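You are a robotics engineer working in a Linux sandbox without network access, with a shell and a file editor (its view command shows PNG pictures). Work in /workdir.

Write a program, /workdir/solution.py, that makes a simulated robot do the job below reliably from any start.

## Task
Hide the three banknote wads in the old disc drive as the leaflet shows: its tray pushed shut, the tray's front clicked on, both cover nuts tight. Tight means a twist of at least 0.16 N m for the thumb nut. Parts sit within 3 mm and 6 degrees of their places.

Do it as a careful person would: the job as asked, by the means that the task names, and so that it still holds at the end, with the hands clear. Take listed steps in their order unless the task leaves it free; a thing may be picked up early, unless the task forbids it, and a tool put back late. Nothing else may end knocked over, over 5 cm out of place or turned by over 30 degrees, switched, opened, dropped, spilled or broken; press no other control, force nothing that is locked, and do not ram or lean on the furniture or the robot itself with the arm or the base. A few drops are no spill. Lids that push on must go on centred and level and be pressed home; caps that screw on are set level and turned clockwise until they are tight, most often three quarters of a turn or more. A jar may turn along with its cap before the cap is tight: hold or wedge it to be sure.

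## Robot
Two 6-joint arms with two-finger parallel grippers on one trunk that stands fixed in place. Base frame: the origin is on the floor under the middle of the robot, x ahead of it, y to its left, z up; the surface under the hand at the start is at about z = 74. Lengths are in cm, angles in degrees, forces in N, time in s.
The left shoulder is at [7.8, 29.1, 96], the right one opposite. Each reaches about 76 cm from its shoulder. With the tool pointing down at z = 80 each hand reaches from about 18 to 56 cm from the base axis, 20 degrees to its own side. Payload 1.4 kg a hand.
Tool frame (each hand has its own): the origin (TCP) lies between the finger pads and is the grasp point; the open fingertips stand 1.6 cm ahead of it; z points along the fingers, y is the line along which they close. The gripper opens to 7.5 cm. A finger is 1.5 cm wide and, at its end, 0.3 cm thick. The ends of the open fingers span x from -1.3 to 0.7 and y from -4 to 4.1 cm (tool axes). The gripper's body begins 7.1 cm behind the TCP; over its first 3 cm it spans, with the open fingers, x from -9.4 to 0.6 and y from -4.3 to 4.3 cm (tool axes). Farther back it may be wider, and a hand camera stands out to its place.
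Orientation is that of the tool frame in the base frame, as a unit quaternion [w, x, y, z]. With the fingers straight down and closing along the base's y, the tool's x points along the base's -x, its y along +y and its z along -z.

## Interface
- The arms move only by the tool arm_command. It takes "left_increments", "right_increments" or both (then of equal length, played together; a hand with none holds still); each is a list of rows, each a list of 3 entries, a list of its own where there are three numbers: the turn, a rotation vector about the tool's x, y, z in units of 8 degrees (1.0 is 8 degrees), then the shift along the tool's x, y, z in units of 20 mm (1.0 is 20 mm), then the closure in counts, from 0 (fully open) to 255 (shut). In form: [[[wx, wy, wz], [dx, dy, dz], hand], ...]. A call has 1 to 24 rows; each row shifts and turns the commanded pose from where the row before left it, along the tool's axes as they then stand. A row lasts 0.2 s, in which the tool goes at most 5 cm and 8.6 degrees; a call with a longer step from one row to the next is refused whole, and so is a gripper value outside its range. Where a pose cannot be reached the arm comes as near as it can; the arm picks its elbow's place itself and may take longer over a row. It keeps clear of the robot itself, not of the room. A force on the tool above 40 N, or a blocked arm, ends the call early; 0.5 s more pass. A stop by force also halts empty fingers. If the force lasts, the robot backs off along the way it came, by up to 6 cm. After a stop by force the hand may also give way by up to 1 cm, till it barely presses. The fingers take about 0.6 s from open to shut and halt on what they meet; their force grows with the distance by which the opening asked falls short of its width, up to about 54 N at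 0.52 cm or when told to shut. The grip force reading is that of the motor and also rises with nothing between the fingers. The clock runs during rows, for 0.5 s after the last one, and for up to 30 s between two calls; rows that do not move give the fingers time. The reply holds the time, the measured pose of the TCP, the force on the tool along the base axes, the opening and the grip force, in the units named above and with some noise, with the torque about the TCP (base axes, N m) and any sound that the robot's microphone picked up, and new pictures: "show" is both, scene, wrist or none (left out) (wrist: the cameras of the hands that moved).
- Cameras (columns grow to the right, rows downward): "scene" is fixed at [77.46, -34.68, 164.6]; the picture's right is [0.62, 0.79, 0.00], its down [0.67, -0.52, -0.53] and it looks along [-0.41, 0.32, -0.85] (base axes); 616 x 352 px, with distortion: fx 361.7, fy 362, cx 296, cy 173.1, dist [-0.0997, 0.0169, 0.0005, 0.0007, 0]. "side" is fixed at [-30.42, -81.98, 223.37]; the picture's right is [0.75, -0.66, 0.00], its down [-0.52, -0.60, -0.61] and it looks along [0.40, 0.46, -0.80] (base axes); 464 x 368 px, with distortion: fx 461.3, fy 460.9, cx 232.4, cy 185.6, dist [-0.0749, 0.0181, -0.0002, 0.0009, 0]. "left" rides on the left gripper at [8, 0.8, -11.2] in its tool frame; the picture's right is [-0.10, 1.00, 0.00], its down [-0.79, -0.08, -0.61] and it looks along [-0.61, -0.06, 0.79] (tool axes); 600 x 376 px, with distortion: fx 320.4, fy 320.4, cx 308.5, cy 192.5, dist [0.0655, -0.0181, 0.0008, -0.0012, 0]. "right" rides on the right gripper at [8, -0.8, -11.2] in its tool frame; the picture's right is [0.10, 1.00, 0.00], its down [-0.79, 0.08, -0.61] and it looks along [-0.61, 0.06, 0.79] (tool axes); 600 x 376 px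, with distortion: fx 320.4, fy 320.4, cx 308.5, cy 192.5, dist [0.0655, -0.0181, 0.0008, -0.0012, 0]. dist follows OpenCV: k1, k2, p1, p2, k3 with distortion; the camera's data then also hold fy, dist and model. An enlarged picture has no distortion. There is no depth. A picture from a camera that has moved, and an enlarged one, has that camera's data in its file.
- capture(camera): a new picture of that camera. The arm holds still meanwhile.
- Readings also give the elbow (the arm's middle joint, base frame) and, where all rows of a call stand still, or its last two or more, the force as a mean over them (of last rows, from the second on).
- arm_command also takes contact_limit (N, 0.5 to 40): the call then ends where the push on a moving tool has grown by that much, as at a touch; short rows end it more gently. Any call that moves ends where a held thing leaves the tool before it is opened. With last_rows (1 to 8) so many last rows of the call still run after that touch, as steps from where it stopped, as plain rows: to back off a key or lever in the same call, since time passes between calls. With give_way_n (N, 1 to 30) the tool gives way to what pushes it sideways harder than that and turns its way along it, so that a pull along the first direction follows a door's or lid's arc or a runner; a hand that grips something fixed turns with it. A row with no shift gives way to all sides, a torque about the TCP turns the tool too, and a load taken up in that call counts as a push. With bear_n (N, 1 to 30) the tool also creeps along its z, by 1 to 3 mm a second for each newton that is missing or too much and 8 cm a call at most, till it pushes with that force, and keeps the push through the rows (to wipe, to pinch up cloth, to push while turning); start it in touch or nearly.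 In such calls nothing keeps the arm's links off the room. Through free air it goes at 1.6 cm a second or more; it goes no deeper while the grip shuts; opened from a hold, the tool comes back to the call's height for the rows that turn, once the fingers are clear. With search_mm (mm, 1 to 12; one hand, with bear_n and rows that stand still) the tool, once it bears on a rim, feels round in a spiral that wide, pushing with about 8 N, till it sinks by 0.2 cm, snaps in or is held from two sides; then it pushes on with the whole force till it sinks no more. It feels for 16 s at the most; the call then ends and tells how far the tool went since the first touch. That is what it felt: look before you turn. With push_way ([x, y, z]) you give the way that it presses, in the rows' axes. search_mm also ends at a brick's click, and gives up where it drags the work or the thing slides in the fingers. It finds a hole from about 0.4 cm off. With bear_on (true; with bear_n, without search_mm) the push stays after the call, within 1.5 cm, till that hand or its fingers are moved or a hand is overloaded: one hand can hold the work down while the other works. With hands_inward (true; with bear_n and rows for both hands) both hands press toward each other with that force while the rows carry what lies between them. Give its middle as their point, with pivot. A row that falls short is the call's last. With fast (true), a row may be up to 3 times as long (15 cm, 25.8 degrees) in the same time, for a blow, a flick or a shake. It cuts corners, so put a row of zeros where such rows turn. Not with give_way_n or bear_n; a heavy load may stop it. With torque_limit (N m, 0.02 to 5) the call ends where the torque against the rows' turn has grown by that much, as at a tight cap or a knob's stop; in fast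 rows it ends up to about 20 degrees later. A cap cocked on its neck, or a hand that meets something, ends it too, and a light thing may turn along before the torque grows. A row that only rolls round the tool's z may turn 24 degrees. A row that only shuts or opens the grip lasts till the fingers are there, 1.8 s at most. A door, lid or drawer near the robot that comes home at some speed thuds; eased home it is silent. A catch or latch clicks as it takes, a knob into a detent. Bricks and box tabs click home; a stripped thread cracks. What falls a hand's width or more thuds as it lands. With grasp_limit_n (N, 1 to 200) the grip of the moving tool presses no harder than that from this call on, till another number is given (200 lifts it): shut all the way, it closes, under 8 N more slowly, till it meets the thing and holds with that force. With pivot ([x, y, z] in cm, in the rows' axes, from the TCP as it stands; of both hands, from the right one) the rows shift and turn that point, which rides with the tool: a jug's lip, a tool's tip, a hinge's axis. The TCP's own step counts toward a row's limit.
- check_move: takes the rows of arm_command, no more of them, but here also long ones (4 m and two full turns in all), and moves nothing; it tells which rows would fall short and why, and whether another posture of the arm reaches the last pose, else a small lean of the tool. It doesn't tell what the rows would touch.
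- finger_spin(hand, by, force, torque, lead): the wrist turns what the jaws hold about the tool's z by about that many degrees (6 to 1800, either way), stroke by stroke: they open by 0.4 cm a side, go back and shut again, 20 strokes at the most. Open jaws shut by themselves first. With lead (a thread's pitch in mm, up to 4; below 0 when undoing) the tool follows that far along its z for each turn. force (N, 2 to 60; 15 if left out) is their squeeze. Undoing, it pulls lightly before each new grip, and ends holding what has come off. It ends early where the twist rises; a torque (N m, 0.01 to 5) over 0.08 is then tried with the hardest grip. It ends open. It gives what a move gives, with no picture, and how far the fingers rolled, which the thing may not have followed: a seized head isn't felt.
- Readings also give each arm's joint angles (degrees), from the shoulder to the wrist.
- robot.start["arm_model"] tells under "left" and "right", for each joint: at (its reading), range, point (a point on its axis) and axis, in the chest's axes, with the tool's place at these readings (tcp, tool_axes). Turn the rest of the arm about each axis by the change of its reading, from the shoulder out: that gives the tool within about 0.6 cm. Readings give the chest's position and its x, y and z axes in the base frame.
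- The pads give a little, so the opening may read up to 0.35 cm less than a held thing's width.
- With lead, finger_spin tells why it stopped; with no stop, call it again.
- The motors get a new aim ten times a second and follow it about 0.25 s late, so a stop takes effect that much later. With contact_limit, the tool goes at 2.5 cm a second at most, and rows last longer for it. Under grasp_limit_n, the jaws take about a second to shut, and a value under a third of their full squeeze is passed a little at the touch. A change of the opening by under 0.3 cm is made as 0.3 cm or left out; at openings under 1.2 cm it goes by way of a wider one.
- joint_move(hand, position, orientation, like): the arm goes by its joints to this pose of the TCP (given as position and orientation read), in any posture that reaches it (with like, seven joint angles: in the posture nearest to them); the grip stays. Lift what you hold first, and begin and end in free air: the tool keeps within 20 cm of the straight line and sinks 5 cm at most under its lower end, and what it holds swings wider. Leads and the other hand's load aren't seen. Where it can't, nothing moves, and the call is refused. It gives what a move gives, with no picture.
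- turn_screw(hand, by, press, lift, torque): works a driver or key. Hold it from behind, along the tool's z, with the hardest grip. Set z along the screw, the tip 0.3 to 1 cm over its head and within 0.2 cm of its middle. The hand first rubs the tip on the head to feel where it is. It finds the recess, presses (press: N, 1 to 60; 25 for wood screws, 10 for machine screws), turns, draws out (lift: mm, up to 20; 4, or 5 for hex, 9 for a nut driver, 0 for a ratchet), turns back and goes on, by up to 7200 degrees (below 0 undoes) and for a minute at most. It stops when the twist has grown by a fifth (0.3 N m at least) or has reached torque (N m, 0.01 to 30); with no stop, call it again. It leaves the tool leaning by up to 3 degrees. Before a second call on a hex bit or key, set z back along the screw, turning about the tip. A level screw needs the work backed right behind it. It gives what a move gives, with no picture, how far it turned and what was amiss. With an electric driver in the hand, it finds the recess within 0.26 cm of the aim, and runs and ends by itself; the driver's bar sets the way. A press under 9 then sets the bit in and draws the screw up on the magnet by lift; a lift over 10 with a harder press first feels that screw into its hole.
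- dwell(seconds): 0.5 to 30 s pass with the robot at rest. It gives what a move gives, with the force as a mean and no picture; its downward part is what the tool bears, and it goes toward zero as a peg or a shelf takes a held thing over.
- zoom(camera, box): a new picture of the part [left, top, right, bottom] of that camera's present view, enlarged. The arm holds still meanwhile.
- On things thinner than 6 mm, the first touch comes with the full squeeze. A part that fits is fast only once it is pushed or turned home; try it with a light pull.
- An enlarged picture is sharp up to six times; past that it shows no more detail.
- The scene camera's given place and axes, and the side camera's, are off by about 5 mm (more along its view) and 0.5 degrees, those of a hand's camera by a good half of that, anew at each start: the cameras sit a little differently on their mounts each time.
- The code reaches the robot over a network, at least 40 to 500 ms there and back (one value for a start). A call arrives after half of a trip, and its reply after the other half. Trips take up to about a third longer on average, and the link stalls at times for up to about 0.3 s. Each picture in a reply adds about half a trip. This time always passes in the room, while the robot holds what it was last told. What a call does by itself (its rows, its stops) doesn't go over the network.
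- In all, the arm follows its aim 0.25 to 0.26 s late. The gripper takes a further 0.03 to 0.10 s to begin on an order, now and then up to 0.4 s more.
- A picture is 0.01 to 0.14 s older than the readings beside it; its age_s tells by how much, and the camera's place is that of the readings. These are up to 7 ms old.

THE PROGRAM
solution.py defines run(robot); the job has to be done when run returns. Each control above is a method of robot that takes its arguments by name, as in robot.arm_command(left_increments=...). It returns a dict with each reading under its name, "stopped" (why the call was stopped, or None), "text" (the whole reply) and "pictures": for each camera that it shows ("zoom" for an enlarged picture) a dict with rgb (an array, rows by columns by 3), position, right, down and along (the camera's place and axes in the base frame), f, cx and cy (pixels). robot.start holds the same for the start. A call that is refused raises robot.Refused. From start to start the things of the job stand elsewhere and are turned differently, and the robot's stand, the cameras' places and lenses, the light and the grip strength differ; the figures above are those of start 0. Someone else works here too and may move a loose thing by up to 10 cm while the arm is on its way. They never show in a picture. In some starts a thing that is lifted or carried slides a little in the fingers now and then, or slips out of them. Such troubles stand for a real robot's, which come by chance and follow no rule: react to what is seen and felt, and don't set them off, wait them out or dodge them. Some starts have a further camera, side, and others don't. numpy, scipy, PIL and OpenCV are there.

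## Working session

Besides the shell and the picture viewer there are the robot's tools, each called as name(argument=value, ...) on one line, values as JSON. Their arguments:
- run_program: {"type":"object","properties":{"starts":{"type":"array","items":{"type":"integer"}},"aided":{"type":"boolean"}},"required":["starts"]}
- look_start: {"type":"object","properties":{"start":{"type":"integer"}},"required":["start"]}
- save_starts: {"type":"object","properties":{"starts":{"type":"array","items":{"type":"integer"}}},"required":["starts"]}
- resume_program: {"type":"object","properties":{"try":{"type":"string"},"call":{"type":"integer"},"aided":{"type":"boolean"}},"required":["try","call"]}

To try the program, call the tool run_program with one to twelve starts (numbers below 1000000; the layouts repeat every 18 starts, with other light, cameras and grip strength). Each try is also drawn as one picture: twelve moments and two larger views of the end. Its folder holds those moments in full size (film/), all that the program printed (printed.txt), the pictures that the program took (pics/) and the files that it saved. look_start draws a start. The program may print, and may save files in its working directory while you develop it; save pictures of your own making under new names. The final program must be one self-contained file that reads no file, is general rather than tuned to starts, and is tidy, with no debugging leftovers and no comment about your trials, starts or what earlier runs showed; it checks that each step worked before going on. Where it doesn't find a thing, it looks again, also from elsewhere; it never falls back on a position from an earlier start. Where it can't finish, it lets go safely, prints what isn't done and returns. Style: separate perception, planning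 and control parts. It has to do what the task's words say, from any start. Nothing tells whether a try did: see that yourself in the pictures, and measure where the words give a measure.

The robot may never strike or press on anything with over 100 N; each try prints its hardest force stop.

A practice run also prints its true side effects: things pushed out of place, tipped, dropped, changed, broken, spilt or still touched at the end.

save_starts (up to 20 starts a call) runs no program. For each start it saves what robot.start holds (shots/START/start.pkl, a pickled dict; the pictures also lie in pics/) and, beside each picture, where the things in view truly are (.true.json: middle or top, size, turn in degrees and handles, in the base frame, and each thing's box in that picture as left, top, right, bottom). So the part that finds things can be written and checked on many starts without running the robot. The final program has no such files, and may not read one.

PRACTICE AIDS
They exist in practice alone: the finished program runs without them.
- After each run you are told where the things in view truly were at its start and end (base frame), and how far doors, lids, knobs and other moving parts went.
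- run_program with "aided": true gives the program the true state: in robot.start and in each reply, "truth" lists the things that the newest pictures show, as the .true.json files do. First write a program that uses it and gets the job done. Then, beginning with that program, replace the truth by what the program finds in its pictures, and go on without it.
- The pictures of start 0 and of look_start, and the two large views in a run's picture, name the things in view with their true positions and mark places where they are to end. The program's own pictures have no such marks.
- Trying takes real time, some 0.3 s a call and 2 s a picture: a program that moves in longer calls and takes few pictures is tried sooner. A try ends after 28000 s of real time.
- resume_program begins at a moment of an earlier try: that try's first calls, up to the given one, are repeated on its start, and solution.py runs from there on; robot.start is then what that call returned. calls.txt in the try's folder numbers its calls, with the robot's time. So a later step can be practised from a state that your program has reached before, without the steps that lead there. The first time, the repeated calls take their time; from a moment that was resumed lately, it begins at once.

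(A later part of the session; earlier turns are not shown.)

```bash
cd /workdir && cat src/e_filter.py src/f_find.py
```

```text
class PoseFilter:
    """Learns from the pictures where a hand truly is, given what its motors read.

    The state holds the base's place in the world, a twist at the tool, and for each joint an offset, a gain,
    a sag under weight, a play, and a leftover that is forgotten as the arm moves on.
    """

    SPREAD = np.concatenate([(1.2, 1.2, 0.2, 0.1, 0.1, 1.0), (0.08, 0.08, 0.08, 0.25, 0.25, 0.25),
                             (1.5, 2, 2, 2.5, 2.5, 2.5), [0.7] * 6, (0.01, 0.15, 0.25, 0.5, 0.5, 0.5),
                             [0.12] * 6, (0.12, 0.12, 0.15, 0.25, 0.25, 0.25)])
    USUAL = np.array([0.0, 45, 80, 50, 90, 0])
    MEMORY = 40.0
    NOISE = spread(0.015, 0.06)

    def __init__(self, kinematics, base):
        self.kinematics, self.base = kinematics, base
        self.state, self.doubt = np.zeros(len(self.SPREAD)), np.diag(self.SPREAD ** 2)
        self.last = self.USUAL

    def _terms(self, joints, lean):
        kept = np.exp(-np.linalg.norm(joints - self.last, axis=-1, keepdims=True) / self.MEMORY)
        terms = (1.0, (joints - self.USUAL) / 57, self.kinematics.weight_torques(joints), lean, kept)
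        return np.stack(np.broadcast_arrays(*terms), -2)

    def _errors(self, joints, lean):
        return (self._terms(joints, lean) * self.state[12:].reshape(-1, 6)).sum(-2)

    def tool(self, joints, lean=0.0):
        """The tool's true pose in the world. lean tells which way each joint last moved."""
        in_base = self.kinematics.forward(joints + self._errors(joints, lean))
        return moved(self.base, self.state[:6]) @ in_base @ moved(np.eye(4), self.state[6:12])

    def joints(self, tool, lean=0.0):
        """The readings at which the tool truly has this pose."""
        in_base = inverse(moved(self.base, self.state[:6])) @ tool @ inverse(moved(np.eye(4), self.state[6:12]))
        true = self.kinematics.solve(in_base)
        return true - self._errors(true - self._errors(true, lean), lean)

    def expect(self, joints, lean):
        """Moves the filter on to this posture. Returns the tool's pose and its covariance."""
        kept = np.r_[np.ones(len(self.state) - 6), self._terms(joints, lean)[-1]]
        self.state = self.state * kept
        self.doubt = self.doubt * np.outer(kept, kept) + np.diag((1 - kept ** 2) * self.SPREAD ** 2)
        self.last = joints
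        true = joints + self._errors(joints, lean)
        J = self.kinematics.jacobian(true)
        self.H = np.hstack([adjoint(inverse(self.kinematics.forward(true))), np.eye(6),
                            *(J * term for term in self._terms(joints, lean))])
        self.expected = self.tool(joints, lean), self.H @ self.doubt @ self.H.T + self.NOISE
        return self.expected

    def learn(self, tool, doubt):
        """Takes in the pose and covariance that a picture made of the expected ones."""
        expected, prior = self.expected
        gain = self.doubt @ self.H.T @ np.linalg.inv(prior)
        self.state = self.state + gain @ twist_between(expected, tool)
        self.doubt = self.doubt - gain @ (prior - doubt) @ gain.T


class Part:
    """A loose part: what it looks like, how it is held and put in, and what is known of where it is.

    holds: frames in the part, each at the fingertips' lowest point with y along their closing, and the width there.
    approach: the offsets from the goal by which it is brought in. rests: the ways it can lie on a level surface.
    """

    def __init__(self, name, shape, goal, holds, squeeze, approach, rests=(np.eye(4),), symmetry=180):
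        self.name, self.shape, self.goal, self.rests, self.symmetry = name, shape, goal, rests, symmetry
        self.holds, self.squeeze, self.approach = holds, squeeze, np.array(approach, float)
        self.radius = np.linalg.norm(shape.points[:, :2], axis=1).max()
        self.pose, self.doubt, self.holder, self.tone = None, None, None, None
        self.seen, self.missed = False, False

    def body(self, slack=None):
        return Body(self.shape, self.pose, None if slack is None else self.doubt + slack, self.holder is not None)

    def lying_spread(self, place, shift, lift, tilt, yaw):
        """The covariance, along the part's axes, of a part that lies on a level surface."""
        A = adjoint(pose(R=place[:3, :3].T))
        return A @ spread((shift, shift, lift), (tilt, tilt, yaw if self.symmetry else 0.1)) @ A.T

    def held_spread(self, slide):
        """The covariance, along the part's axes, of a part that may have slid so far between the pads."""
        A = adjoint(inverse(self.pose) @ pose(PAD_MIDDLE))
        return A @ spread(np.array([1, 0.3, 1]) * slide, np.array([3, 12, 3]) * slide) @ A.T

    def goals(self, yaw=0.0):
        """The poses that count as its goal: any turn of a round part, else the one nearest to this yaw."""
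        if not self.symmetry:
            return [self.goal @ flat_pose(0, 0, 0, angle) for angle in range(0, 360, 30)]
        flip = self.shape is CARD and abs(wrap(yaw - yaw_of(self.goal))) > 90
        return [self.goal @ flat_pose(0, 0, 0, 180 * flip)]


class Scene:
    """The board, the drive with its tray, the loose parts and the stands that some of them lay on."""

    def __init__(self, parts):
        self.parts, self.tray_out, self.stands = parts, TRAY_TRAVEL, []

    def fixed(self):
        tray = pose((0, -self.tray_out, 0))
        return [Body(BOARD), Body(DRIVE), Body(TRAY, tray), Body(TRAY_BED, tray)]

    def lying(self, but=None):
        return [part for part in self.parts if part is not but and part.pose is not None and part.holder is None]

    def solids(self, but=None):
        return self.fixed() + [part.body() for part in self.lying(but)]

    def near(self, points, margin, but):
        """The solids that come within margin of the box round these points."""
        low, high = points.min(0) - margin, points.max(0) + margin
        outlines = ((body, body.corners()[:, :len(low)]) for body in self.solids(but) + self.stands)
        return [body for body, outline in outlines if (outline.min(0) < high).all() and (outline.max(0) > low).all()]

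    def clearance(self, points, but=None):
        """Least distance, up to 2 cm, from these points to the table, anything on it, the leaflet or the wall."""
        x, y, z = points.T
        room = min(z.min() + BOARD_THICKNESS, (BOARD_X[1] + 2.5 + 0.5 * z - x).min(), BOARD_Y[1] + 9 - y.max())
        return min(2.0, room, *(body.shape.distance(apply(inverse(body.pose), points)).min()
                                for body in self.near(points, 2, but)))

    def surface(self, places, but=None):
        """Height of what lies uppermost at each of these places (x, y)."""
        heights, eye = np.full(len(places), -BOARD_THICKNESS), np.r_[np.mean(places, axis=0), 2000]
        rays = unit(np.c_[places, np.zeros(len(places))] - eye)
        for body in self.near(places, 0.5, but):
            back = inverse(body.pose)
            depth = body.shape.cast(apply(back, eye), rays @ back[:3, :3].T)[0]
            heights = np.maximum(heights, eye[2] + depth * rays[:, 2])
        return heights


def locate_board(picture, scene):
    """The world's pose in the robot's base frame, from the fixed camera, and how well it matches."""
    camera, height = camera_pose(picture), TABLE_TOP + BOARD_THICKNESS
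    view = View(picture, inverse(pose((47, 0, height))) @ camera)
    A = adjoint(inverse(view.carrier))
    doubt = A @ spread((25, 25, 0.1), (0.05, 0.05, 15)) @ A.T + spread(0.6, 0.5)
    match = register(view, scene.fixed(), doubt, 24, steps(15, 3), heights=(0,), tries=5)
    world, eye = camera @ inverse(view.carrier), camera[:3, 3]
    middle = eye + (world[:3, 3] - eye) * (height - eye[2]) / (world[2, 3] - eye[2])
    return flat_pose(*middle, yaw_of(world)), match


def tone(view, body, others):
    """A body's colour, as logarithms of red and blue over green less those of the board, or None if unseen."""
    pixels = view.pixels(apply(view.to_camera(body), body.shape.corners))
    pixels = grid(*np.linspace(pixels.min(0), pixels.max(0), 36).T)
    rays = unit(np.c_[(pixels - view.centre) / view.focal, np.ones(len(pixels))])
    own = view.shows(pixels) & (view.cast([body], rays)[0] < view.cast(others, rays)[0])
    places = grid(np.arange(*BOARD_X, 1.3)[1:-1], np.arange(*BOARD_Y, 1.3)[1:-1], [0])
    board, bare = view.colours(Body(BOARD), places, [*others, body])
    if own.sum() < 30 or bare.sum() < 20:
        return None
    colour = np.log((np.median(view.sample(pixels[None])[0][own], axis=0) + 1) / (np.median(board[bare], axis=0) + 1))
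    return colour[[0, 2]] - colour[1]


def yellowness(colour):
    return colour[0] + 0.4 * colour[1]


def looks_like(part, colour):
    """Tells the black front from a shadow on the blue board, and a wad from one of the other colour."""
    if colour is None:
        return True
    if part.shape is FRONT:
        return colour[0] - colour[1] > 0.2
    if part.shape in (THICK_WAD, SLIM_WAD):
        return colour[1] < -0.25 and (part.tone is None or abs(yellowness(colour) - yellowness(part.tone)) < 0.12)
    return True


def numerals_side(view, body):
    """Above zero if a wad's dark numerals lie on its -x side, as in the leaflet."""
    (near, near_seen), (far, far_seen) = (
        view.colours(body, grid(side * np.arange(1.3, 2.3, 0.1), steps(1.9, 0.1), body.shape.high[:1, 2]), [body])
        for side in SIDES)
    seen = near_seen & far_seen
    return np.log(far[seen, 0].mean() / near[seen, 0].mean()) if seen.sum() > 100 else 0.0


def candidates(view, part, scene, centre, reach, highest):
    """Likely places of a part within reach of centre, from a coarse scan of the view."""
    found, tile = [], 14.0
    for middle in centre + grid(*(steps(max(0.0, r - tile / 2), tile) for r in np.broadcast_to(reach, 2))):
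        local = apply(inverse(view.camera), np.c_[middle + grid(steps(5, 2.5), steps(5, 2.5)), np.zeros(25)])
        shown = (local[:, 2] > 3) & view.shows(view.pixels(local))
        if shown.sum() < 2:
            continue
        seen_at, distance = apply(view.camera, local[shown]).mean(0), np.linalg.norm(local[shown], axis=1).mean()
        small = view.reduced(int(np.ceil(min(part.radius, 6) * view.focal[0] / distance / 45)))
        step = 2.5 * distance / small.focal[0]
        places = middle + grid(steps(tile / 2, step), steps(tile / 2, step))
        places = np.c_[places, scene.surface(places, part)]
        places = places[places[:, 2] < highest]
        yaws = np.arange(0, min(180, part.symmetry + 1), 9 if part.radius < 6 else 6)
        for yaw, rest in itertools.product(yaws, part.rests[:2]) if len(places) else ():
            body = Body(part.shape, flat_pose(*seen_at, yaw) @ rest)
            edges = body.edges(small, [body, Body(GROUND)]).thinned(50)
            scores = small.scan([edges], (places - seen_at) @ view.camera[:3, :3])
            found += [(scores[k], flat_pose(*places[k], yaw), rest) for k in peaks(scores, places, 2, part.radius)]
    if not found:
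        return []
    apart = np.array([np.r_[place[:2, 3], part.radius / 2 * np.cos(np.radians(2 * yaw_of(place) + (0, 90)))]
                      for _, place, _ in found])
    return [found[k][1:] for k in peaks([score for score, *_ in found], apart, 6, 0.5 * part.radius)]


def fit_part(view, part, scene, place, shift=1.0, tilt=1.5):
    """Fits a part that lies near this pose, with the camera held fixed."""
    body = Body(part.shape, place, part.lying_spread(place, shift, 0.25 + tilt / 15, tilt, 8 * shift))
    track(view, [body], spread(1e-3, 1e-3), (7, 5, 3, 2, 1.5), scene.solids(part))
    return body


def fit_any_way_up(view, part, scene, place):
    """The best fit of a part at this place in each of the ways it can lie."""
    asides = (-0.5, 0, 0.5) if len(part.rests) > 1 else (0,)
    return [max((fit_part(view, part, scene, place @ flat_pose(aside, 0, 0, yaw) @ rest) for aside in asides),
                key=lambda body: body.evidence) for rest in part.rests for yaw in (0, 180)]


def search(view, part, scene, centre, reach, highest=0.1):
    """The best fit of a part within reach of centre, on a surface no higher than highest, or None."""
    def plausible(body):
        return (view.share_shown(body) > 0.45 and looks_like(part, tone(view, body, scene.solids(part)))
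                and scene.clearance(apply(body.pose, part.shape.points), part) > -0.75)

    fits = [(fit_part(view, part, scene, place @ rest, tilt=1.5 if highest < 1 else 12), place[2, 3])
            for place, rest in candidates(view, part, scene, centre, reach, highest)]
    for body, floor in sorted(fits, key=lambda fit: -fit[0].evidence):
        if body.match < 0.4 or not plausible(body):
            continue
        if part.symmetry > 180:
            place = flat_pose(*body.pose[:2, 3], floor, yaw_of(body.pose))
            body = max([body, *fit_any_way_up(view, part, scene, place)], key=lambda fit: fit.evidence)
        if part.shape in (THICK_WAD, SLIM_WAD) and numerals_side(view, body) < 0:
            body = fit_part(view, part, scene, body.pose @ flat_pose(0, 0, 0, 180))
        if body.match > 0.6:
            return body
    return None


class Eye:
    """A hand's camera. Each look tells where the hand and the parts in view truly are."""

    BOARD_SLACK = spread((0.1, 0.1, 0.02), (0.05, 0.05, 0.4))

    def __init__(self, arm, scene, picture):
        self.arm, self.scene = arm, scene
        self.mount = find_mount(picture, inverse(arm.read_pose) @ camera_pose(picture), arm.opening)[0]
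        self.view, self.match = None, 0.0

    def look(self, picture):
        """Takes in a picture. Returns whether it could be matched to the scene."""
        arm = self.arm
        expected, doubt = arm.filter.expect(arm.joints, arm.lean)
        self.view = view = View(picture, expected, self.mount)
        view.hide_gripper(arm.opening)
        fixed = self.scene.fixed()
        fixed[0].spread = self.BOARD_SLACK
        parts = {part: part.body(part.held_spread(0.03) if part.holder else part.lying_spread(part.pose, 0.05, 0.02, 0.1, 0.4))
                 for part in self.scene.parts if part.pose is not None and part.holder in (None, arm) and not part.missed}
        for part, body in parts.items():
            if body.held:
                self._find_in_hand(part, body, fixed)
        bodies = fixed + [body for body in parts.values() if view.share_shown(body) > 0]
        self.match = self._place_camera(bodies, doubt)
        if self.match < 0.4:
            view.carrier = expected
            return False
        arm.filter.learn(view.carrier, view.doubt)
        for part, body in parts.items():
            self._note(part, body)
        return True

    def _find_in_hand(self, part, body, fixed):
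        """Looks further afield for a held part that is not where it was."""
        def fit(place, slide):
            trial = Body(part.shape, place, part.doubt + part.held_spread(slide), held=True)
            track(self.view, [trial], spread(1e-3, 1e-3), (7, 5, 3, 2, 1.5), fixed)
            return trial

        best = fit(part.pose, 0.15)
        if best.match < 0.6:
            about = pose(PAD_MIDDLE)
            slides = [about @ pose((x, 0, z), turn(y=angle)) @ inverse(about)
                      for x, z, angle in grid((-0.5, 0, 0.5), (0, 0.5), (-12, 0, 12))]
            best = max([best, *(fit(slide @ part.pose, 0.4) for slide in slides)], key=lambda trial: trial.match)
        if best.match > 0.4 and np.abs(best.corners() - body.corners()).max() > 0.12:
            body.pose, body.spread = best.pose, part.doubt + part.held_spread(0.3)

    def _place_camera(self, bodies, doubt):
        view, resting = self.view, [body for body in bodies if not body.held]
        sigma = np.sqrt(np.diag(doubt))
        reach = 2.5 * (sigma[:3].max() + np.radians(sigma[3:].max()) * max(0.0, view.carrier[2, 3]))
        expected, places = view.carrier, [body.pose for body in bodies]
        if reach < 0.6:
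            track(view, bodies, doubt)
            if overall_match(resting) > 0.55:
                return overall_match(resting)
            view.carrier = expected
            for body, place in zip(bodies, places):
                body.pose = place
        wide = reach > 2.5
        register(view, bodies, doubt, np.clip(reach, 1.2, 7), steps(2.5 * sigma[3:].max() - 2, 3) if wide else (0,),
                 heights=(-2, 0, 2) if wide else (-0.5, 0.5), coarse=2 if wide else 1, tries=5 if wide else 3)
        return overall_match(resting)

    def _note(self, part, body):
        part.seen = body.match > 0.45 and body.seen > 1.5 * part.radius
        if part.seen:
            part.pose, part.doubt = body.pose, body.doubt

    def find(self, part, centre, reach, highest=0.1):
        """Searches the last picture for a part. Returns whether it is there."""
        body = search(self.view, part, self.scene, np.array(centre, float), reach, highest)
        if body is not None:
            part.pose, part.doubt = body.pose, body.doubt + part.lying_spread(body.pose, 0.25, 0.1, 0.3, 1.5)
            part.seen, part.missed = True, False
            part.tone = tone(self.view, body, self.scene.solids(part)) if part.tone is None else part.tone
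        return body is not None
```

```bash
cd /workdir && cat src/g_plan.py src/h_arm.py
```

```text
# ======================================================================================================================
# Planning
# ======================================================================================================================

COMFORT = np.array([10, 10, 35, 8, 10, 12])
PITCHES = np.arange(-10, 51, 5)


def make_parts():
    """The loose parts in the leaflet's order."""
    def holds(height, widths, step=90):
        return [(flat_pose(0, 0, height, yaw), widths[yaw // 90 % len(widths)]) for yaw in range(0, 360, step)]

    on_stand = (pose((0, 0, 0.5)),)
    return [*(Part("thick wad", THICK_WAD, pose((0, y, 0.26)), holds(0.2, (5.04, 6.44)), 15, [(0, 0, 2.2), (0, 0, 0.85)])
              for y in POCKETS),
            Part("circuit card", CARD, pose((0, -0.6, 1.5)), holds(0.35, (2.8,), 30), 25,
                 [(0, 0.3, 2.8), (0, 0.25, 1.0), (0, 0, 0.95)], on_stand),
            Part("slim wad", SLIM_WAD, pose((0, TRAY_MIDDLE, 3.05)), holds(0.12, (5.02, 6.36)), 15,
                 [(0, 0, 2.0), (0, 0, 0.6)], on_stand),
            Part("tray front", FRONT, flat_pose(0, -10.66, 3.44, -90), holds(0.0, (1.2,))[1::2], 25,
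                 [(0, -0.4, 2.6), (0, -0.25, 1.15), (0, 0, 1.1)], (UPRIGHT, FACE_UP, FACE_DOWN, UPSIDE_DOWN), 360),
            Part("cover", COVER, pose((0, 0.12, 3.0)), holds(1.6, (1.82,))[1::2], 40, [(0, 0, 3.0), (0, 0, 1.5)], symmetry=360),
            *(Part("thumb nut", NUT, pose((x, y, 4.4)), holds(0.45, (2.3,), 30), 20, [(0, 0, 2.2), (0, 0, 1.0)], symmetry=0)
              for x, y in STUDS)]


def pitched(pitch):
    """The tool leaning by pitch toward +x, with the pads' middle over the origin and its lowest point at height 0."""
    R = turn(y=-pitch) @ DOWN
    lowest = (finger_points(0, 1, FINGER_SECTIONS[:1, 0]) @ R.T)[:, 2].min()
    return pose((-(R @ PAD_MIDDLE)[0], 0, -lowest), R)


def strain(arm, tools):
    """A cost for each tool pose that grows toward the arm's limits."""
    tools = np.asarray(tools)
    room = arm.kinematics.room(arm.filter.joints(tools.reshape(-1, 4, 4)))
    cost = (np.maximum(0, 1 - room / COMFORT) ** 2).sum(-1) * 4 + np.where(room.min(-1) < 2, np.inf, 0)
    return cost.reshape(tools.shape[:-2])


class Grasp:
    """A way for one arm to hold a part: the tool's pose in the part and the width between the pads."""

    def __init__(self, arm, frame, width, pitch):
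        self.arm, self.tool, self.width, self.pitch = arm, frame @ pitched(pitch), width, pitch
        self.wide, self.loose = min(WIDEST, width + 2.0), min(WIDEST, width + 0.8)

    def is_free(self, scene, part, place, opening):
        """Whether the gripper has room with the part at this place; its tips may come near the floor."""
        points = apply(place @ self.tool, gripper_points(opening))
        low = points[:, 2] < points[:, 2].min() + 0.7
        return scene.clearance(points[low], part) > -0.05 and scene.clearance(points[~low], part) > 0.25


class Planner:
    """Chooses grasps, resting places, viewpoints and routes."""

    def __init__(self, arms, scene):
        self.arms, self.scene = arms, scene

    def grasps(self, holds):
        return [Grasp(arm, frame, width, pitch) for arm in self.arms for frame, width in holds for pitch in PITCHES]

    def costs(self, grasps, places):
        """What each grasp costs with the part at each of these places."""
        costs = np.array([(grasp.pitch / 28) ** 2 + (grasp.width > 6) * 0.3 for grasp in grasps]) * np.ones((len(places), 1))
        for arm in self.arms:
            own = [k for k, grasp in enumerate(grasps) if grasp.arm is arm]
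            tools = np.array(places)[:, None] @ np.array([grasps[k].tool for k in own]).reshape(-1, 4, 4)
            costs[:, own] += strain(arm, tools) + np.where(np.isinf(strain(arm, raised(tools, 6))), np.inf, 0)
        return costs

    def leg(self, part, grasps, start, ends, lift=0.0):
        """The cheapest way to carry a part from start to one of ends in one grasp: cost, grasp and end."""
        costs = self.costs(grasps, [start]) / 2 + self.costs(grasps, ends)
        for end, k in zip(*np.unravel_index(np.argsort(costs, axis=None), costs.shape)):
            grasp = grasps[k]
            if np.isinf(costs[end, k]):
                break
            if (grasp.is_free(self.scene, part, start, grasp.loose + 0.4)
                    and grasp.is_free(self.scene, part, raised(ends[end], lift), grasp.loose)):
                return costs[end, k], grasp, ends[end]
        return np.inf, None, None

    def bare_places(self, part, yaws, margin=2.0):
        """Places on the board where the part could lie with room round it."""
        cells = grid(np.arange(-30.0, 30), np.arange(-55.0, 55))
        bare = (abs(self.scene.surface(cells, part)) < 0.05).reshape(60, 110)
        half = abs(part.shape.corners).max(0)
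        footprint = grid(*(np.linspace(-r, r, int(2 * r) + 2) for r in half[:2] + margin), [0])
        places = []
        for x, y, yaw in grid(np.arange(-15.0, 9, 2), np.arange(-39.0, 34, 2), yaws):
            row, column = np.round(apply(flat_pose(x + 30, y + 55, 0, yaw), footprint)[:, :2]).astype(int).T
            if bare[row.clip(0, 59), column.clip(0, 109)].all():
                places.append(flat_pose(x, y, 0, yaw))
        return places

    def transfer(self, part):
        """The next carry toward a part's goal: a grasp, and the goal or a place on the board to change the grasp."""
        grasps, goals = self.grasps(part.holds), part.goals(yaw_of(part.pose))
        lift = 0.4 if part.shape is FRONT else 0.0
        cost, grasp, place = self.leg(part, grasps, part.pose, goals, lift)
        if cost > 3:
            rest = pose((0, 0, -part.shape.corners[:, 2].min()))
            stops = [stop @ rest for stop in self.bare_places(part, range(0, 360, 30) if part.symmetry else (0,))]
            there = self.costs(grasps, stops) / 2 if stops else np.zeros((0, len(grasps)))
            totals = 2 + ((there + self.costs(grasps, [part.pose]) / 2).min(1)
                          + (there + self.costs(grasps, goals).min(0)).min(1))
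            for k in np.argsort(totals)[:8]:
                if totals[k] < cost:
                    first = self.leg(part, grasps, part.pose, [stops[k]])
                    if first[1] is not None and self.leg(part, grasps, stops[k], goals, lift)[1] is not None:
                        return first[1], stops[k], False
        return grasp, place, True

    def viewpoint(self, target, distance, heading=0.0, slant=25.0, arms=None):
        """An arm and a tool pose from which its camera sees target clear of the fingers, or None."""
        sight = np.array([-np.sin(np.radians(23)), 0, np.cos(np.radians(23))])
        options = []
        for arm, yaw, pitch in itertools.product(arms or self.arms, steps(90, 15), range(-20, 31, 10)):
            R = turn(z=heading + yaw) @ turn(y=-pitch) @ DOWN
            tool = pose(target - R @ (CAMERA_PLACE + sight * distance), R)
            options.append(((yaw / 25) ** 2 + ((pitch + 23 - slant) / 20) ** 2 + strain(arm, tool), arm, tool))
        for cost, arm, tool in sorted(options, key=lambda option: option[0]):
            if np.isfinite(cost) and self.scene.clearance(apply(tool, gripper_points(WIDEST))) > 1.5:
                return arm, tool
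        return None

    def route(self, arm, target, load=None):
        """Tool poses to target that keep the gripper and its load above all that stands between."""
        points = gripper_points(arm.opening)
        if load is not None:
            points = np.vstack([points, load.body().corners()])
        start = arm.tool
        sweep = np.vstack([apply(tool, points)[:, :2] for tool in (start, target)])
        height = max(body.corners()[:, 2].max() for body in self.scene.near(sweep, 4, load) + [Body(BOARD)]) + 1.5

        def clear(tool):
            return raised(tool, max(0.0, height - apply(tool, points)[:, 2].min()))

        first, last = arm.filter.joints(np.array([clear(start), clear(target)]))
        across = np.linspace(first, last, int(abs(last - first).max() / 4) + 2)[1:]
        return line(start, clear(start)) + [clear(arm.filter.tool(joints)) for joints in across] + line(clear(target), target)

# ======================================================================================================================
# Control
# ======================================================================================================================

class Arm:
    """Moves one arm along joint paths, leading each joint by its friction, and knows where its tool truly is."""

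    PLAY = np.array([0.36, 0.85, 0.6, 0.37, 0.42, 0.38])
    ONSET = np.array([0.18, 0.05, 0.19, 0.22, 0.13, 0.15])
    EFFORT = np.array([0.24, 0.1, 0.24, 0.09, 0.07, 0.03])
    WEIGHTS = np.array([1, 1, 0.6, 0.14, 0.14, 0.2])
    STIFFNESS = np.radians([80, 80, 80, 40, 10, 10])

    def __init__(self, robot, name, world):
        start = robot.start
        chest = pose(start["chest position"], np.transpose(start["chest axes"]))
        self.robot, self.name = robot, name
        self.kinematics = Kinematics(start["arm_model"][name], chest)
        self.filter = PoseFilter(self.kinematics, inverse(world))
        self._read(start)
        self.aim, self.closure = self.joints, 0

    def _read(self, reply):
        w, *vector = reply[self.name + "_orientation"]
        self.read_pose = pose(reply[self.name + "_position"], Rotation.from_quat([*vector, w]).as_matrix())
        self.joints = self.kinematics.solve(self.read_pose)
        self.opening, self.reply = reply[self.name + "_opening"], reply

    @property
    def lean(self):
        return np.clip((self.aim - self.joints) / self.PLAY, -1, 1)

    @property
    def tool(self):
        return self.filter.tool(self.joints, self.lean)

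    def jacobian(self, point=(0, 0, 0)):
        """The motion of a point of the tool, along the world's axes, for one degree of each joint."""
        return adjoint(pose(R=self.tool[:3, :3]) @ pose(-np.array(point))) @ self.kinematics.jacobian(self.joints)

    def send(self, aims, pace=1.0, **options):
        """Commands these joint aims one after the other. Returns whether they all ran."""
        poses = [self.kinematics.forward(self.aim)]
        for aim in aims:
            twist = twist_between(poses[-1], self.kinematics.forward(aim))
            count = int(max(np.linalg.norm(twist[:3]) / 3.5, np.linalg.norm(twist[3:]) / 7) / pace) + 1
            poses += list(self.kinematics.forward(np.linspace(self.aim, aim, count + 1)[1:]))
            self.aim = aim
        twists = [twist_between(a, b) for a, b in zip(poses, poses[1:])]
        rows = [[list(twist[3:] / 8), list(twist[:3] / 2), self.closure] for twist in twists]
        for first in range(0, len(rows), 24):
            self._read(self.robot.arm_command(**{self.name + "_increments": rows[first:first + 24]}, **options))
            if self.reply["stopped"]:
                self.aim = self.joints
                return False
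        return True

    def lead(self, step):
        """How far ahead of a joint its aim must lie for it to make this step."""
        return self.PLAY * np.tanh(step / self.ONSET)

    def follow(self, tools, pace=1.0):
        """Goes through these tool poses in free air."""
        postures = self.filter.joints(np.array(tools))
        aims, drift = [], 0.0
        for step, posture in zip(np.diff(np.vstack([self.joints, postures]), axis=0), postures):
            drift = 0.5 * drift + step
            aims.append(posture + self.lead(drift))
        return self.send(aims, pace)

    def glide(self, target, pace=1.0):
        return self.follow(line(self.tool, target, 1.5 * pace), pace)

    def nudge(self, offset, wrench=np.zeros(6)):
        """A small move along the world's axes, while pushing with a force (N) and a torque (N m)."""
        J = self.jacobian()
        weighted = J * self.WEIGHTS[:, None]
        effort = self.EFFORT * np.exp(-np.linalg.norm(offset * self.WEIGHTS) / 0.4)
        step = np.linalg.solve(weighted.T @ weighted + np.diag(effort ** 2 + 1e-6), weighted.T @ (offset * self.WEIGHTS))
        torques = self.jacobian(PAD_MIDDLE).T @ np.r_[np.degrees(wrench[:3]) / 100, wrench[3:]]
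        return self.send([self.joints + step + self.lead(step) + torques / self.STIFFNESS])

    @staticmethod
    def aside(offset, radius):
        """How far an offset moves the rim of a thing with this radius sideways."""
        return np.hypot(np.hypot(*offset[:2]), radius * np.radians(offset[5]))

    def settle(self, target, within=0.06, radius=3.0, tries=10):
        """Brings the tool to a nearby pose. Returns whether it got there."""
        for _ in range(tries):
            offset = offset_between(self.tool, target)
            upright = abs(offset[2]) + radius * np.radians(np.hypot(*offset[3:5]))
            if self.aside(offset, radius) < within and upright < 2.2 * within:
                return True
            self.nudge(offset)
        return False

    def lower(self, target, radius, within=0.08):
        """Sinks toward target in short steps, each only while over it, till it is there or blocked.

        Returns the height that is left.
        """
        stalls, side_push = 0, np.zeros(6)
        for _ in range(24):
            offset = offset_between(self.tool, target)
            if offset[2] > -0.03 or stalls >= 5:
                break
            over = self.aside(offset, radius) < within
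            if stalls:
                side_push[:2] = np.clip(0.7 * side_push[:2] + 6 * offset[:2], -3, 3)
            offset[2] = max(offset[2] - 0.05, -0.3 if over or stalls else -0.02)
            height = self.tool[2, 3]
            self.nudge(offset, side_push * (stalls > 0))
            if self.tool[2, 3] < height - 0.08:
                stalls = 0
            elif offset[2] < -0.05:
                stalls += 1
        return self.tool[2, 3] - target[2, 3]

    def relax(self):
        self.send([self.joints])

    def open(self, opening):
        self.closure = int(np.clip(round(255 * (1 - opening / WIDEST)), 0, 255))
        self.send([self.aim])

    def shut(self, squeeze):
        self.closure = 255
        self.send([self.aim], grasp_limit_n=squeeze)

    def picture(self):
        return self.robot.capture(camera=self.name)["pictures"][self.name]
```

```bash
cd /workdir && cat dev.py exp/debug.py t_plan.py
```

```text
import glob,pickle,time,json,sys
for _f in sorted(glob.glob('/workdir/src/*.py')): exec(compile(open(_f).read(),_f,'exec'))
from vw import sheet,bright
np.set_printoptions(suppress=True,precision=2,linewidth=220)
def start(s): return pickle.load(open(f'/workdir/shots/{s}/start.pkl','rb'))
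def read_pose(r,h):
    q=r[h+'_orientation'];return pose(r[h+'_position'],Rotation.from_quat([*q[1:],q[0]]).as_matrix())
def overlay(view,bodies,others=(),s=1,mask=True):
    im=(255*(np.clip(view.rgb,0,255)/255)**.6)
    if mask: im[view.usable==0]*=np.array([1,.8,.8])
    im=cv2.resize(im.astype(np.uint8),None,fx=s,fy=s,interpolation=cv2.INTER_CUBIC)
    scene=[b for b in (*bodies,*others) if b.shape is not None]
    for b in bodies:
        e=b.edges(view,scene)
        px,n,w=e.in_picture(view);t,_,f=e.search(view,1.5)
        for a,b_,c,ww in zip(px,t,f,w):
            ok=c>.3*ww and np.linalg.norm(a-b_)<1.2
            cv2.circle(im,tuple(np.round(((a+.5)*s-.5)*8).astype(int)),7,(0,255,0) if ok else (255,0,0),-1,cv2.LINE_AA,3)
    return im
def truth(s):
    T={}
    for f in glob.glob(f'/workdir/shots/{s}/pics/*.true.json'):
        for t in json.load(open(f))['things']: T[(t['name'],tuple(t['centre']))]=t
    return list(T.values())


import pickle as _pickle, traceback as _tb
np.set_printoptions(suppress=True, precision=2, linewidth=200)
LOG = []
def read_pose(r,h):
    q=r[h+'_orientation'];return pose(r[h+'_position'],Rotation.from_quat([*q[1:],q[0]]).as_matrix())
class _Recorder:
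    def __init__(self, robot): self._r = robot; self.start = robot.start; self.Refused = robot.Refused; self.calls = []
    def __getattr__(self, name):
        def call(**kw):
            r = getattr(self._r, name)(**kw); self.calls.append((name, kw, r)); return r
        return call
_inner_run = run
def run(robot):
    rec = _Recorder(robot)
    try: _inner_run(rec)
    except Exception: print(_tb.format_exc())
    _pickle.dump((dict(robot.start), rec.calls, LOG), open('rec.pkl', 'wb'))
from dev import *
class R: pass
for s in map(int,sys.argv[1:]):
    st=start(s);T=truth(s);O=np.r_[[x for x in T if x['name']=='old disc drive'][0]['centre'][:2],74.8]
    r=R();r.start=st;arms=[Arm(r,h,pose(O)) for h in ('left','right')];S=Scene(make_parts());P=Planner(arms,S)
    names=['green','green','card','slim','front','cover','nut','nut'];used=[]
    dflt={'card':(4,-33.5),'cover':(2,25.15),'nut':(-14,-19.5),'slim':(-11,-33),'green':(-12.7,30.5)}
    for p,n in zip(S.parts,names):
        c=[t for t in T if n in t['name'] and t not in used]
        if c: t=c[0];used.append(t);xy=np.array(t['centre'][:2])-O[:2];yaw=t['yaw']+90
        else: xy=dflt[n];yaw=0
        p.pose=flat_pose(*xy,.68 if n in('card','slim') else 0,yaw)
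        if n=='front': p.pose=flat_pose(-14.15,0,.76,180)
        if n in('card','slim'): S.stands.append(Body(p.shape,raised(p.pose,-p.shape.corners[:,2].max())))
    o=[];t=time.time()
    for p,n in zip(S.parts,names):
        if n=='slim':S.tray_out=0
        x=n
        for k in range(3):
            g,place,final=P.transfer(p)
            if g is None: x+=' NONE';p.pose=p.goal;break
            el=[g.arm.filter.joints(Q@g.tool)[2] for Q in (p.pose,place)]
            x+=f" {g.arm.name[0]}{g.pitch:+d}h{yaw_of(place@g.tool):.0f}e{el[0]:.0f}/{el[1]:.0f}"
            p.pose=place
            if final:break
            x+=f"@({place[0,3]:.0f},{place[1,3]:.0f})"
        o.append(x)
    print(s,O[:2],round(time.time()-t),' | '.join(o),flush=True)
```

```bash
cd /workdir && cat vw.py t_find.py t_reg.py exp/touch.py; ls runs runs/013* start0/pics; cat runs/013*/*/printed.txt 2>/dev/null | tail -30
```

```text
import pickle,cv2,numpy as np
def load(run): return {t:(h,c,l) for t,h,c,l in pickle.load(open(f'runs/{run}/views.pkl','rb'))}
def sheet(ims,cols,out='v/a.png',names=None):
    w=max(i.shape[1] for i in ims);h=max(i.shape[0] for i in ims)
    rows=(len(ims)+cols-1)//cols
    M=np.zeros((rows*h,cols*w,3),np.uint8)
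    for k,i in enumerate(ims):
        y,x=k//cols*h,k%cols*w
        M[y:y+i.shape[0],x:x+i.shape[1]]=i
        if names: cv2.putText(M,str(names[k]),(x+3,y+14),0,0.45,(255,255,0),1)
    cv2.imwrite(out,M[...,::-1])
def bright(im,g=0.6): return (255*(im/255.)**g).astype(np.uint8)
def proj(c,P):
    d=np.asarray(P,float)-c['position'];z=d@c['along'];x=d@c['right']/z;y=d@c['down']/z
    k=c.get('dist')
    if k is not None:
        r2=x*x+y*y;f=1+k[0]*r2+k[1]*r2*r2
        x,y=x*f+2*k[2]*x*y+k[3]*(r2+2*x*x),y*f+k[2]*(r2+2*y*y)+2*k[3]*x*y
    return np.stack([x*c['f']+c['cx'],y*c.get('fy',c['f'])+c['cy']],-1)
def ortho(c,O,z,xr,yr,s=30,grid=True):
    xs=np.arange(xr[0],xr[1],1/s);ys=np.arange(yr[0],yr[1],1/s)
    X,Y=np.meshgrid(xs,ys,indexing='ij')
    uv=proj(c,np.stack([X,Y,X*0+z],-1)+O).astype(np.float32)
    im=cv2.remap(bright(c['rgb']),uv[...,0],uv[...,1],cv2.INTER_CUBIC)
    if grid:
        for x in range(int(xr[0]),int(xr[1])+1):
            for y in range(int(yr[0]),int(yr[1])+1):
                cv2.circle(im,(int((y-yr[0])*s),int((x-xr[0])*s)),1,(255,0,0) if (x%5 or y%5) else (255,255,0),-1)
        for x in range(int(xr[0]),int(xr[1])+1,2): cv2.putText(im,str(x),(0,int((x-xr[0])*s)+4),0,.4,(255,255,0))
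        for y in range(int(yr[0]),int(yr[1])+1,2): cv2.putText(im,str(y),(int((y-yr[0])*s)-4,10),0,.4,(255,255,0))
    return im
from dev import *
SV=pickle.load(open('startviews.pkl','rb'))
STAND=pose((0,0,.68))
def parts():
    return [Part('cover',COVER,None,symmetry=360),Part('card',CARD,None,(STAND,FLAT)),Part('green',THICK_WAD,None),Part('green',THICK_WAD,None),Part('slim',SLIM_WAD,None,(STAND,FLAT)),Part('front',FRONT,None,(UPRIGHT,FACE_UP,FACE_DOWN,UPSIDE_DOWN),360),Part('nut',NUT,None,symmetry=0),Part('nut',NUT,None,symmetry=0)]
for s in map(int,sys.argv[1:]):
    st=start(s);T=truth(s);O=np.r_[[x for x in T if x['name']=='old disc drive'][0]['centre'][:2],74.8]
    V=[];S=Scene(parts());t=time.time();o=[]
    for h in ('left','right'):
        v=View(st['pictures'][h],*SV[s,h]);v.hide_gripper(7.49);V.append(v)
    for p in S.parts:
        F=[b for v in V for b in [search(v,p,S,np.array([-3.5,-3]),(20,42))] if b]
        if not F:o.append(p.name+' NONE');continue
        b=max(F,key=lambda b:b.evidence);p.pose,p.doubt=b.pose,b.doubt
        k=min(T,key=lambda x:np.linalg.norm(np.array(x['centre'][:2])-O[:2]-b.pose[:2,3]));d=b.pose[:3,3]-np.r_[np.array(k['centre'][:2])-O[:2],0]
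        x=f"{p.name}{'' if p.name in k['name'] and np.hypot(*d[:2])<1 else ' WRONG '+str(b.pose[:3,3].round())} {b.match:.2f}/{b.seen:.0f} {np.hypot(*d[:2]):.1f} z{d[2]:.1f}"
        if p.name!='nut':x+=f" y{wrap(yaw_of(b.pose)-k.get('yaw',0)-90):.0f}"
        if p.name=='front':x+=f" t{tilt_of(b.pose):.0f}/{k['tilt']}"
        o.append(x)
    print(s,round(time.time()-t),' | '.join(o),flush=True)
from dev import *
def fixed(): return [Body(BOARD),Body(DRIVE),Body(TRAY,pose((0,-12.5,0))),Body(TRAY_BED,pose((0,-12.5,0)))]
def locate(pic):
    cam=camera_pose(pic);guess=pose((47,0,74.8))
    v=View(pic,inverse(guess)@cam)
    A=adjoint(inverse(v.carrier));S=A@spread((25,25,.1),(.05,.05,15))@A.T+spread(.6,.5)
    B=fixed();m=register(v,B,S,24,steps(15,3),heights=(0,),tries=5)
    W=cam@inverse(v.carrier);eye=cam[:3,3];p=eye+(W[:3,3]-eye)*(74.8-eye[2])/(W[2,3]-eye[2])
    return flat_pose(*p,yaw_of(W)),m,v,B
ims=[];out={}
for s in range(18):
    st=start(s);t=time.time()
    W,m,v,B=locate(st['pictures']['scene'])
    d=[x for x in truth(s) if x['name']=='old disc drive'][0]['centre']
    print(s,'scene',W[:2,3]-d[:2],round(yaw_of(W),1),round(m,2),round(time.time()-t,1))
    if s in (3,12,15):ims.append(overlay(v,B))
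    for h in ('left','right'):
        t=time.time()
        K=Kinematics(st['arm_model'][h],pose(st['chest position'],np.transpose(st['chest axes'])))
        T=read_pose(st,h);q=K.solve(T);assert abs(twist_between(K.forward(q),T)).max()<.03,twist_between(K.forward(q),T)
        F=PoseFilter(K,inverse(W));c=st['pictures'][h]
        M,_=find_mount(c,inverse(T)@camera_pose(c),st[h+'_opening'])
        E,S=F.expect(q,0.);v=View(c,E,M);v.hide_gripper(st[h+'_opening']);B=fixed()
        m=register(v,B,S,7,steps(9,3),heights=(-2,0,2),coarse=2,tries=5)
        F.learn(v.carrier,v.doubt)
        print('    ',h,round(m,2),twist_between(E,v.carrier),twist_between(F.tool(q),v.carrier),np.sqrt(np.diag(v.doubt)),round(time.time()-t,1),abs(q-np.array(st[h+'_joint angles'])[K.used]).max().round(2))
        out[s,h]=(v.carrier,M)
        if s in (3,12,15):ims.append(overlay(v,B))
pickle.dump(out,open('startviews.pkl','wb'))
sheet(ims,3)

def run(robot):
    scene = Scene([])
    world, m = locate_board(robot.start['pictures']['scene'], scene)
    arm = Arm(robot, 'right', world); left = Arm(robot, 'left', world)
    left.glide(inverse(world) @ pose((26, 28, 100), DOWN))
    pic = robot.start['pictures']['right']
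    mount, _ = find_mount(pic, inverse(arm.read_pose) @ camera_pose(pic), arm.opening)
    def look(pic=None, wide=False, learn=True):
        pic = pic or robot.capture(camera='right')['pictures']['right']
        E, S = arm.filter.expect(arm.joints, arm.lean)
        v = View(pic, E, mount); v.hide_gripper(arm.opening); B = scene.fixed()
        B[0].spread = spread((.1, .1, .02), (.05, .05, .4))
        if wide: m = register(v, B, S, 7, steps(9, 3), heights=(-2, 0, 2), coarse=2, tries=5)
        elif not learn: m = register(v, B, S + spread(.2, 1), 1.5, [0])
        else: m = register(v, B, S, 1.5, [0])
        d = twist_between(E, v.carrier)
        print('   look', round(m, 2), 'innov', d, 'prior', np.sqrt(np.diag(S)), 'post', np.sqrt(np.diag(v.doubt)))
        if learn and m > .45: arm.filter.learn(v.carrier, v.doubt)
        LOG.append(('look', arm.joints, arm.aim, E, v.carrier))
    look(pic, True)
    rng = np.random.default_rng(0)
    for pitch, opening in ((0, 0), (25, 0), (0, 5)):
        R = turn(y=-pitch) @ DOWN
        tip = lambda x, y, z: pose((x, y, z), R) @ pose((-.64 * (pitch > 0), 0, -1.4))
        arm.grip(opening)
        arm.glide(tip(0, -1, 9)); look()
        arm.glide(tip(0, -1, 4)); look()
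        for k in range(6):
            T = tip(*(np.array([0, -1, 1.5]) + rng.normal(size=3) * .3))
            n = len(robot.calls); ok = arm.settle(T)
            print('settle', ok, len(robot.calls) - n, twist_between(arm.tool, T))
            if k % 2: look()
        for z in np.arange(1.0, -0.3, -0.15):
            arm.nudge(twist_between(arm.tool, tip(0, -1, z)))
            print('down %.2f' % z, apply(arm.tool, (.64 * (pitch > 0), 0, 1.4)), arm.aim - arm.joints, arm.reply['right_contact_force'])
        look(learn=False)
        q0, lag0 = arm.joints, np.clip(arm.aim - arm.joints, *arm.band)
        for F in (2, 4, 8, 12, 16, 20, 12, 4):
            J = arm.kinematics.jacobian(q0); Rt = arm.tool[:3, :3]; f = Rt.T @ (0, 0, -F)
            tau = J.T @ np.r_[f / 100 * 180 / np.pi, np.cross((0, 0, .014), f)]
            arm.send([q0 + lag0 + tau / arm.STIFFNESS] * 4)
            print('press', F, apply(arm.tool, (.64 * (pitch > 0), 0, 1.4)), arm.aim - arm.joints, arm.joints - q0, arm.reply['right_contact_force'], arm.reply['right_wrist_torque'], arm.reply['stopped'])
            LOG.append(('press', arm.joints, arm.aim, arm.reply['right_contact_force'], arm.reply['right_wrist_torque']))
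            if F in (8, 20): look(learn=False)
        arm.glide(tip(0, -1, 3)); look()
        arm.glide(tip(0, -1, 9))
runs:
002_start1
003_start0
004_start0
005_start0
006_start0
007_start1
007_start12
008_start2
009_start7
010_start0
010_start12
010_start5
011_start0
012_start0
013_start0

runs/013_start0:
calls.txt
film
film.png
pics
printed.txt
rec.pkl
solution.py

start0/pics:
000_left.json
000_left.png
000_right.json
000_right.png
000_scene.json
000_scene.png
000_side.json
000_side.png
```

View /workdir/start0/pics/000_scene.png

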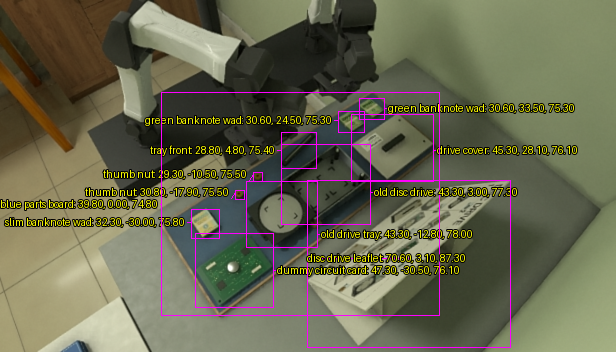

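View /workdir/start0/pics/000_left.png

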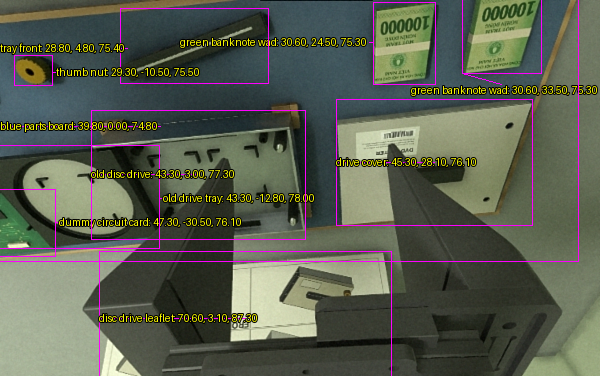

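View /workdir/start0/pics/000_right.png

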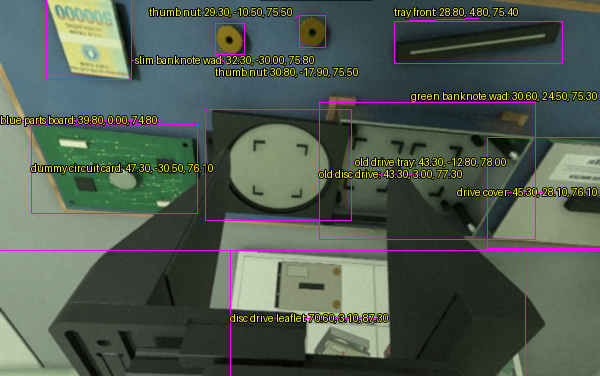

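save_starts(starts=[18,19,20,21,22,23,24,25,26,27,28,29,30,31,32,33,34,35])

```text
shots/18: start.pkl, pics/000_scene.true.json, pics/000_right.true.json, pics/000_left.true.json, pics/000_side.true.json
shots/19: start.pkl, pics/000_scene.true.json, pics/000_right.true.json, pics/000_left.true.json, pics/000_side.true.json
shots/20: start.pkl, pics/000_scene.true.json, pics/000_right.true.json, pics/000_left.true.json, pics/000_side.true.json
shots/21: start.pkl, pics/000_scene.true.json, pics/000_right.true.json, pics/000_left.true.json, pics/000_side.true.json
shots/22: start.pkl, pics/000_scene.true.json, pics/000_right.true.json, pics/000_left.true.json, pics/000_side.true.json
shots/23: start.pkl, pics/000_scene.true.json, pics/000_right.true.json, pics/000_left.true.json, pics/000_side.true.json
shots/24: start.pkl, pics/000_scene.true.json, pics/000_right.true.json, pics/000_left.true.json, pics/000_side.true.json
shots/25: start.pkl, pics/000_scene.true.json, pics/000_right.true.json, pics/000_left.true.json, pics/000_side.true.json
shots/26: start.pkl, pics/000_scene.true.json, pics/000_right.true.json, pics/000_left.true.json, pics/000_side.true.json
shots/27: start.pkl, pics/000_scene.true.json, pics/000_right.true.json, pics/000_left.true.json, pics/000_side.true.json
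shots/28: start.pkl, pics/000_scene.true.json, pics/000_right.true.json, pics/000_left.true.json, pics/000_side.true.json
shots/29: start.pkl, pics/000_scene.true.json, pics/000_right.true.json, pics/000_left.true.json, pics/000_side.true.json
shots/30: start.pkl, pics/000_scene.true.json, pics/000_right.true.json, pics/000_left.true.json, pics/000_side.true.json
shots/31: start.pkl, pics/000_scene.true.json, pics/000_right.true.json, pics/000_left.true.json, pics/000_side.true.json
shots/32: start.pkl, pics/000_scene.true.json, pics/000_right.true.json, pics/000_left.true.json, pics/000_side.true.json
shots/33: start.pkl, pics/000_scene.true.json, pics/000_right.true.json, pics/000_left.true.json, pics/000_side.true.json
shots/34: start.pkl, pics/000_scene.true.json, pics/000_right.true.json, pics/000_left.true.json, pics/000_side.true.json
shots/35: start.pkl, pics/000_scene.true.json, pics/000_right.true.json, pics/000_left.true.json, pics/000_side.true.json
```

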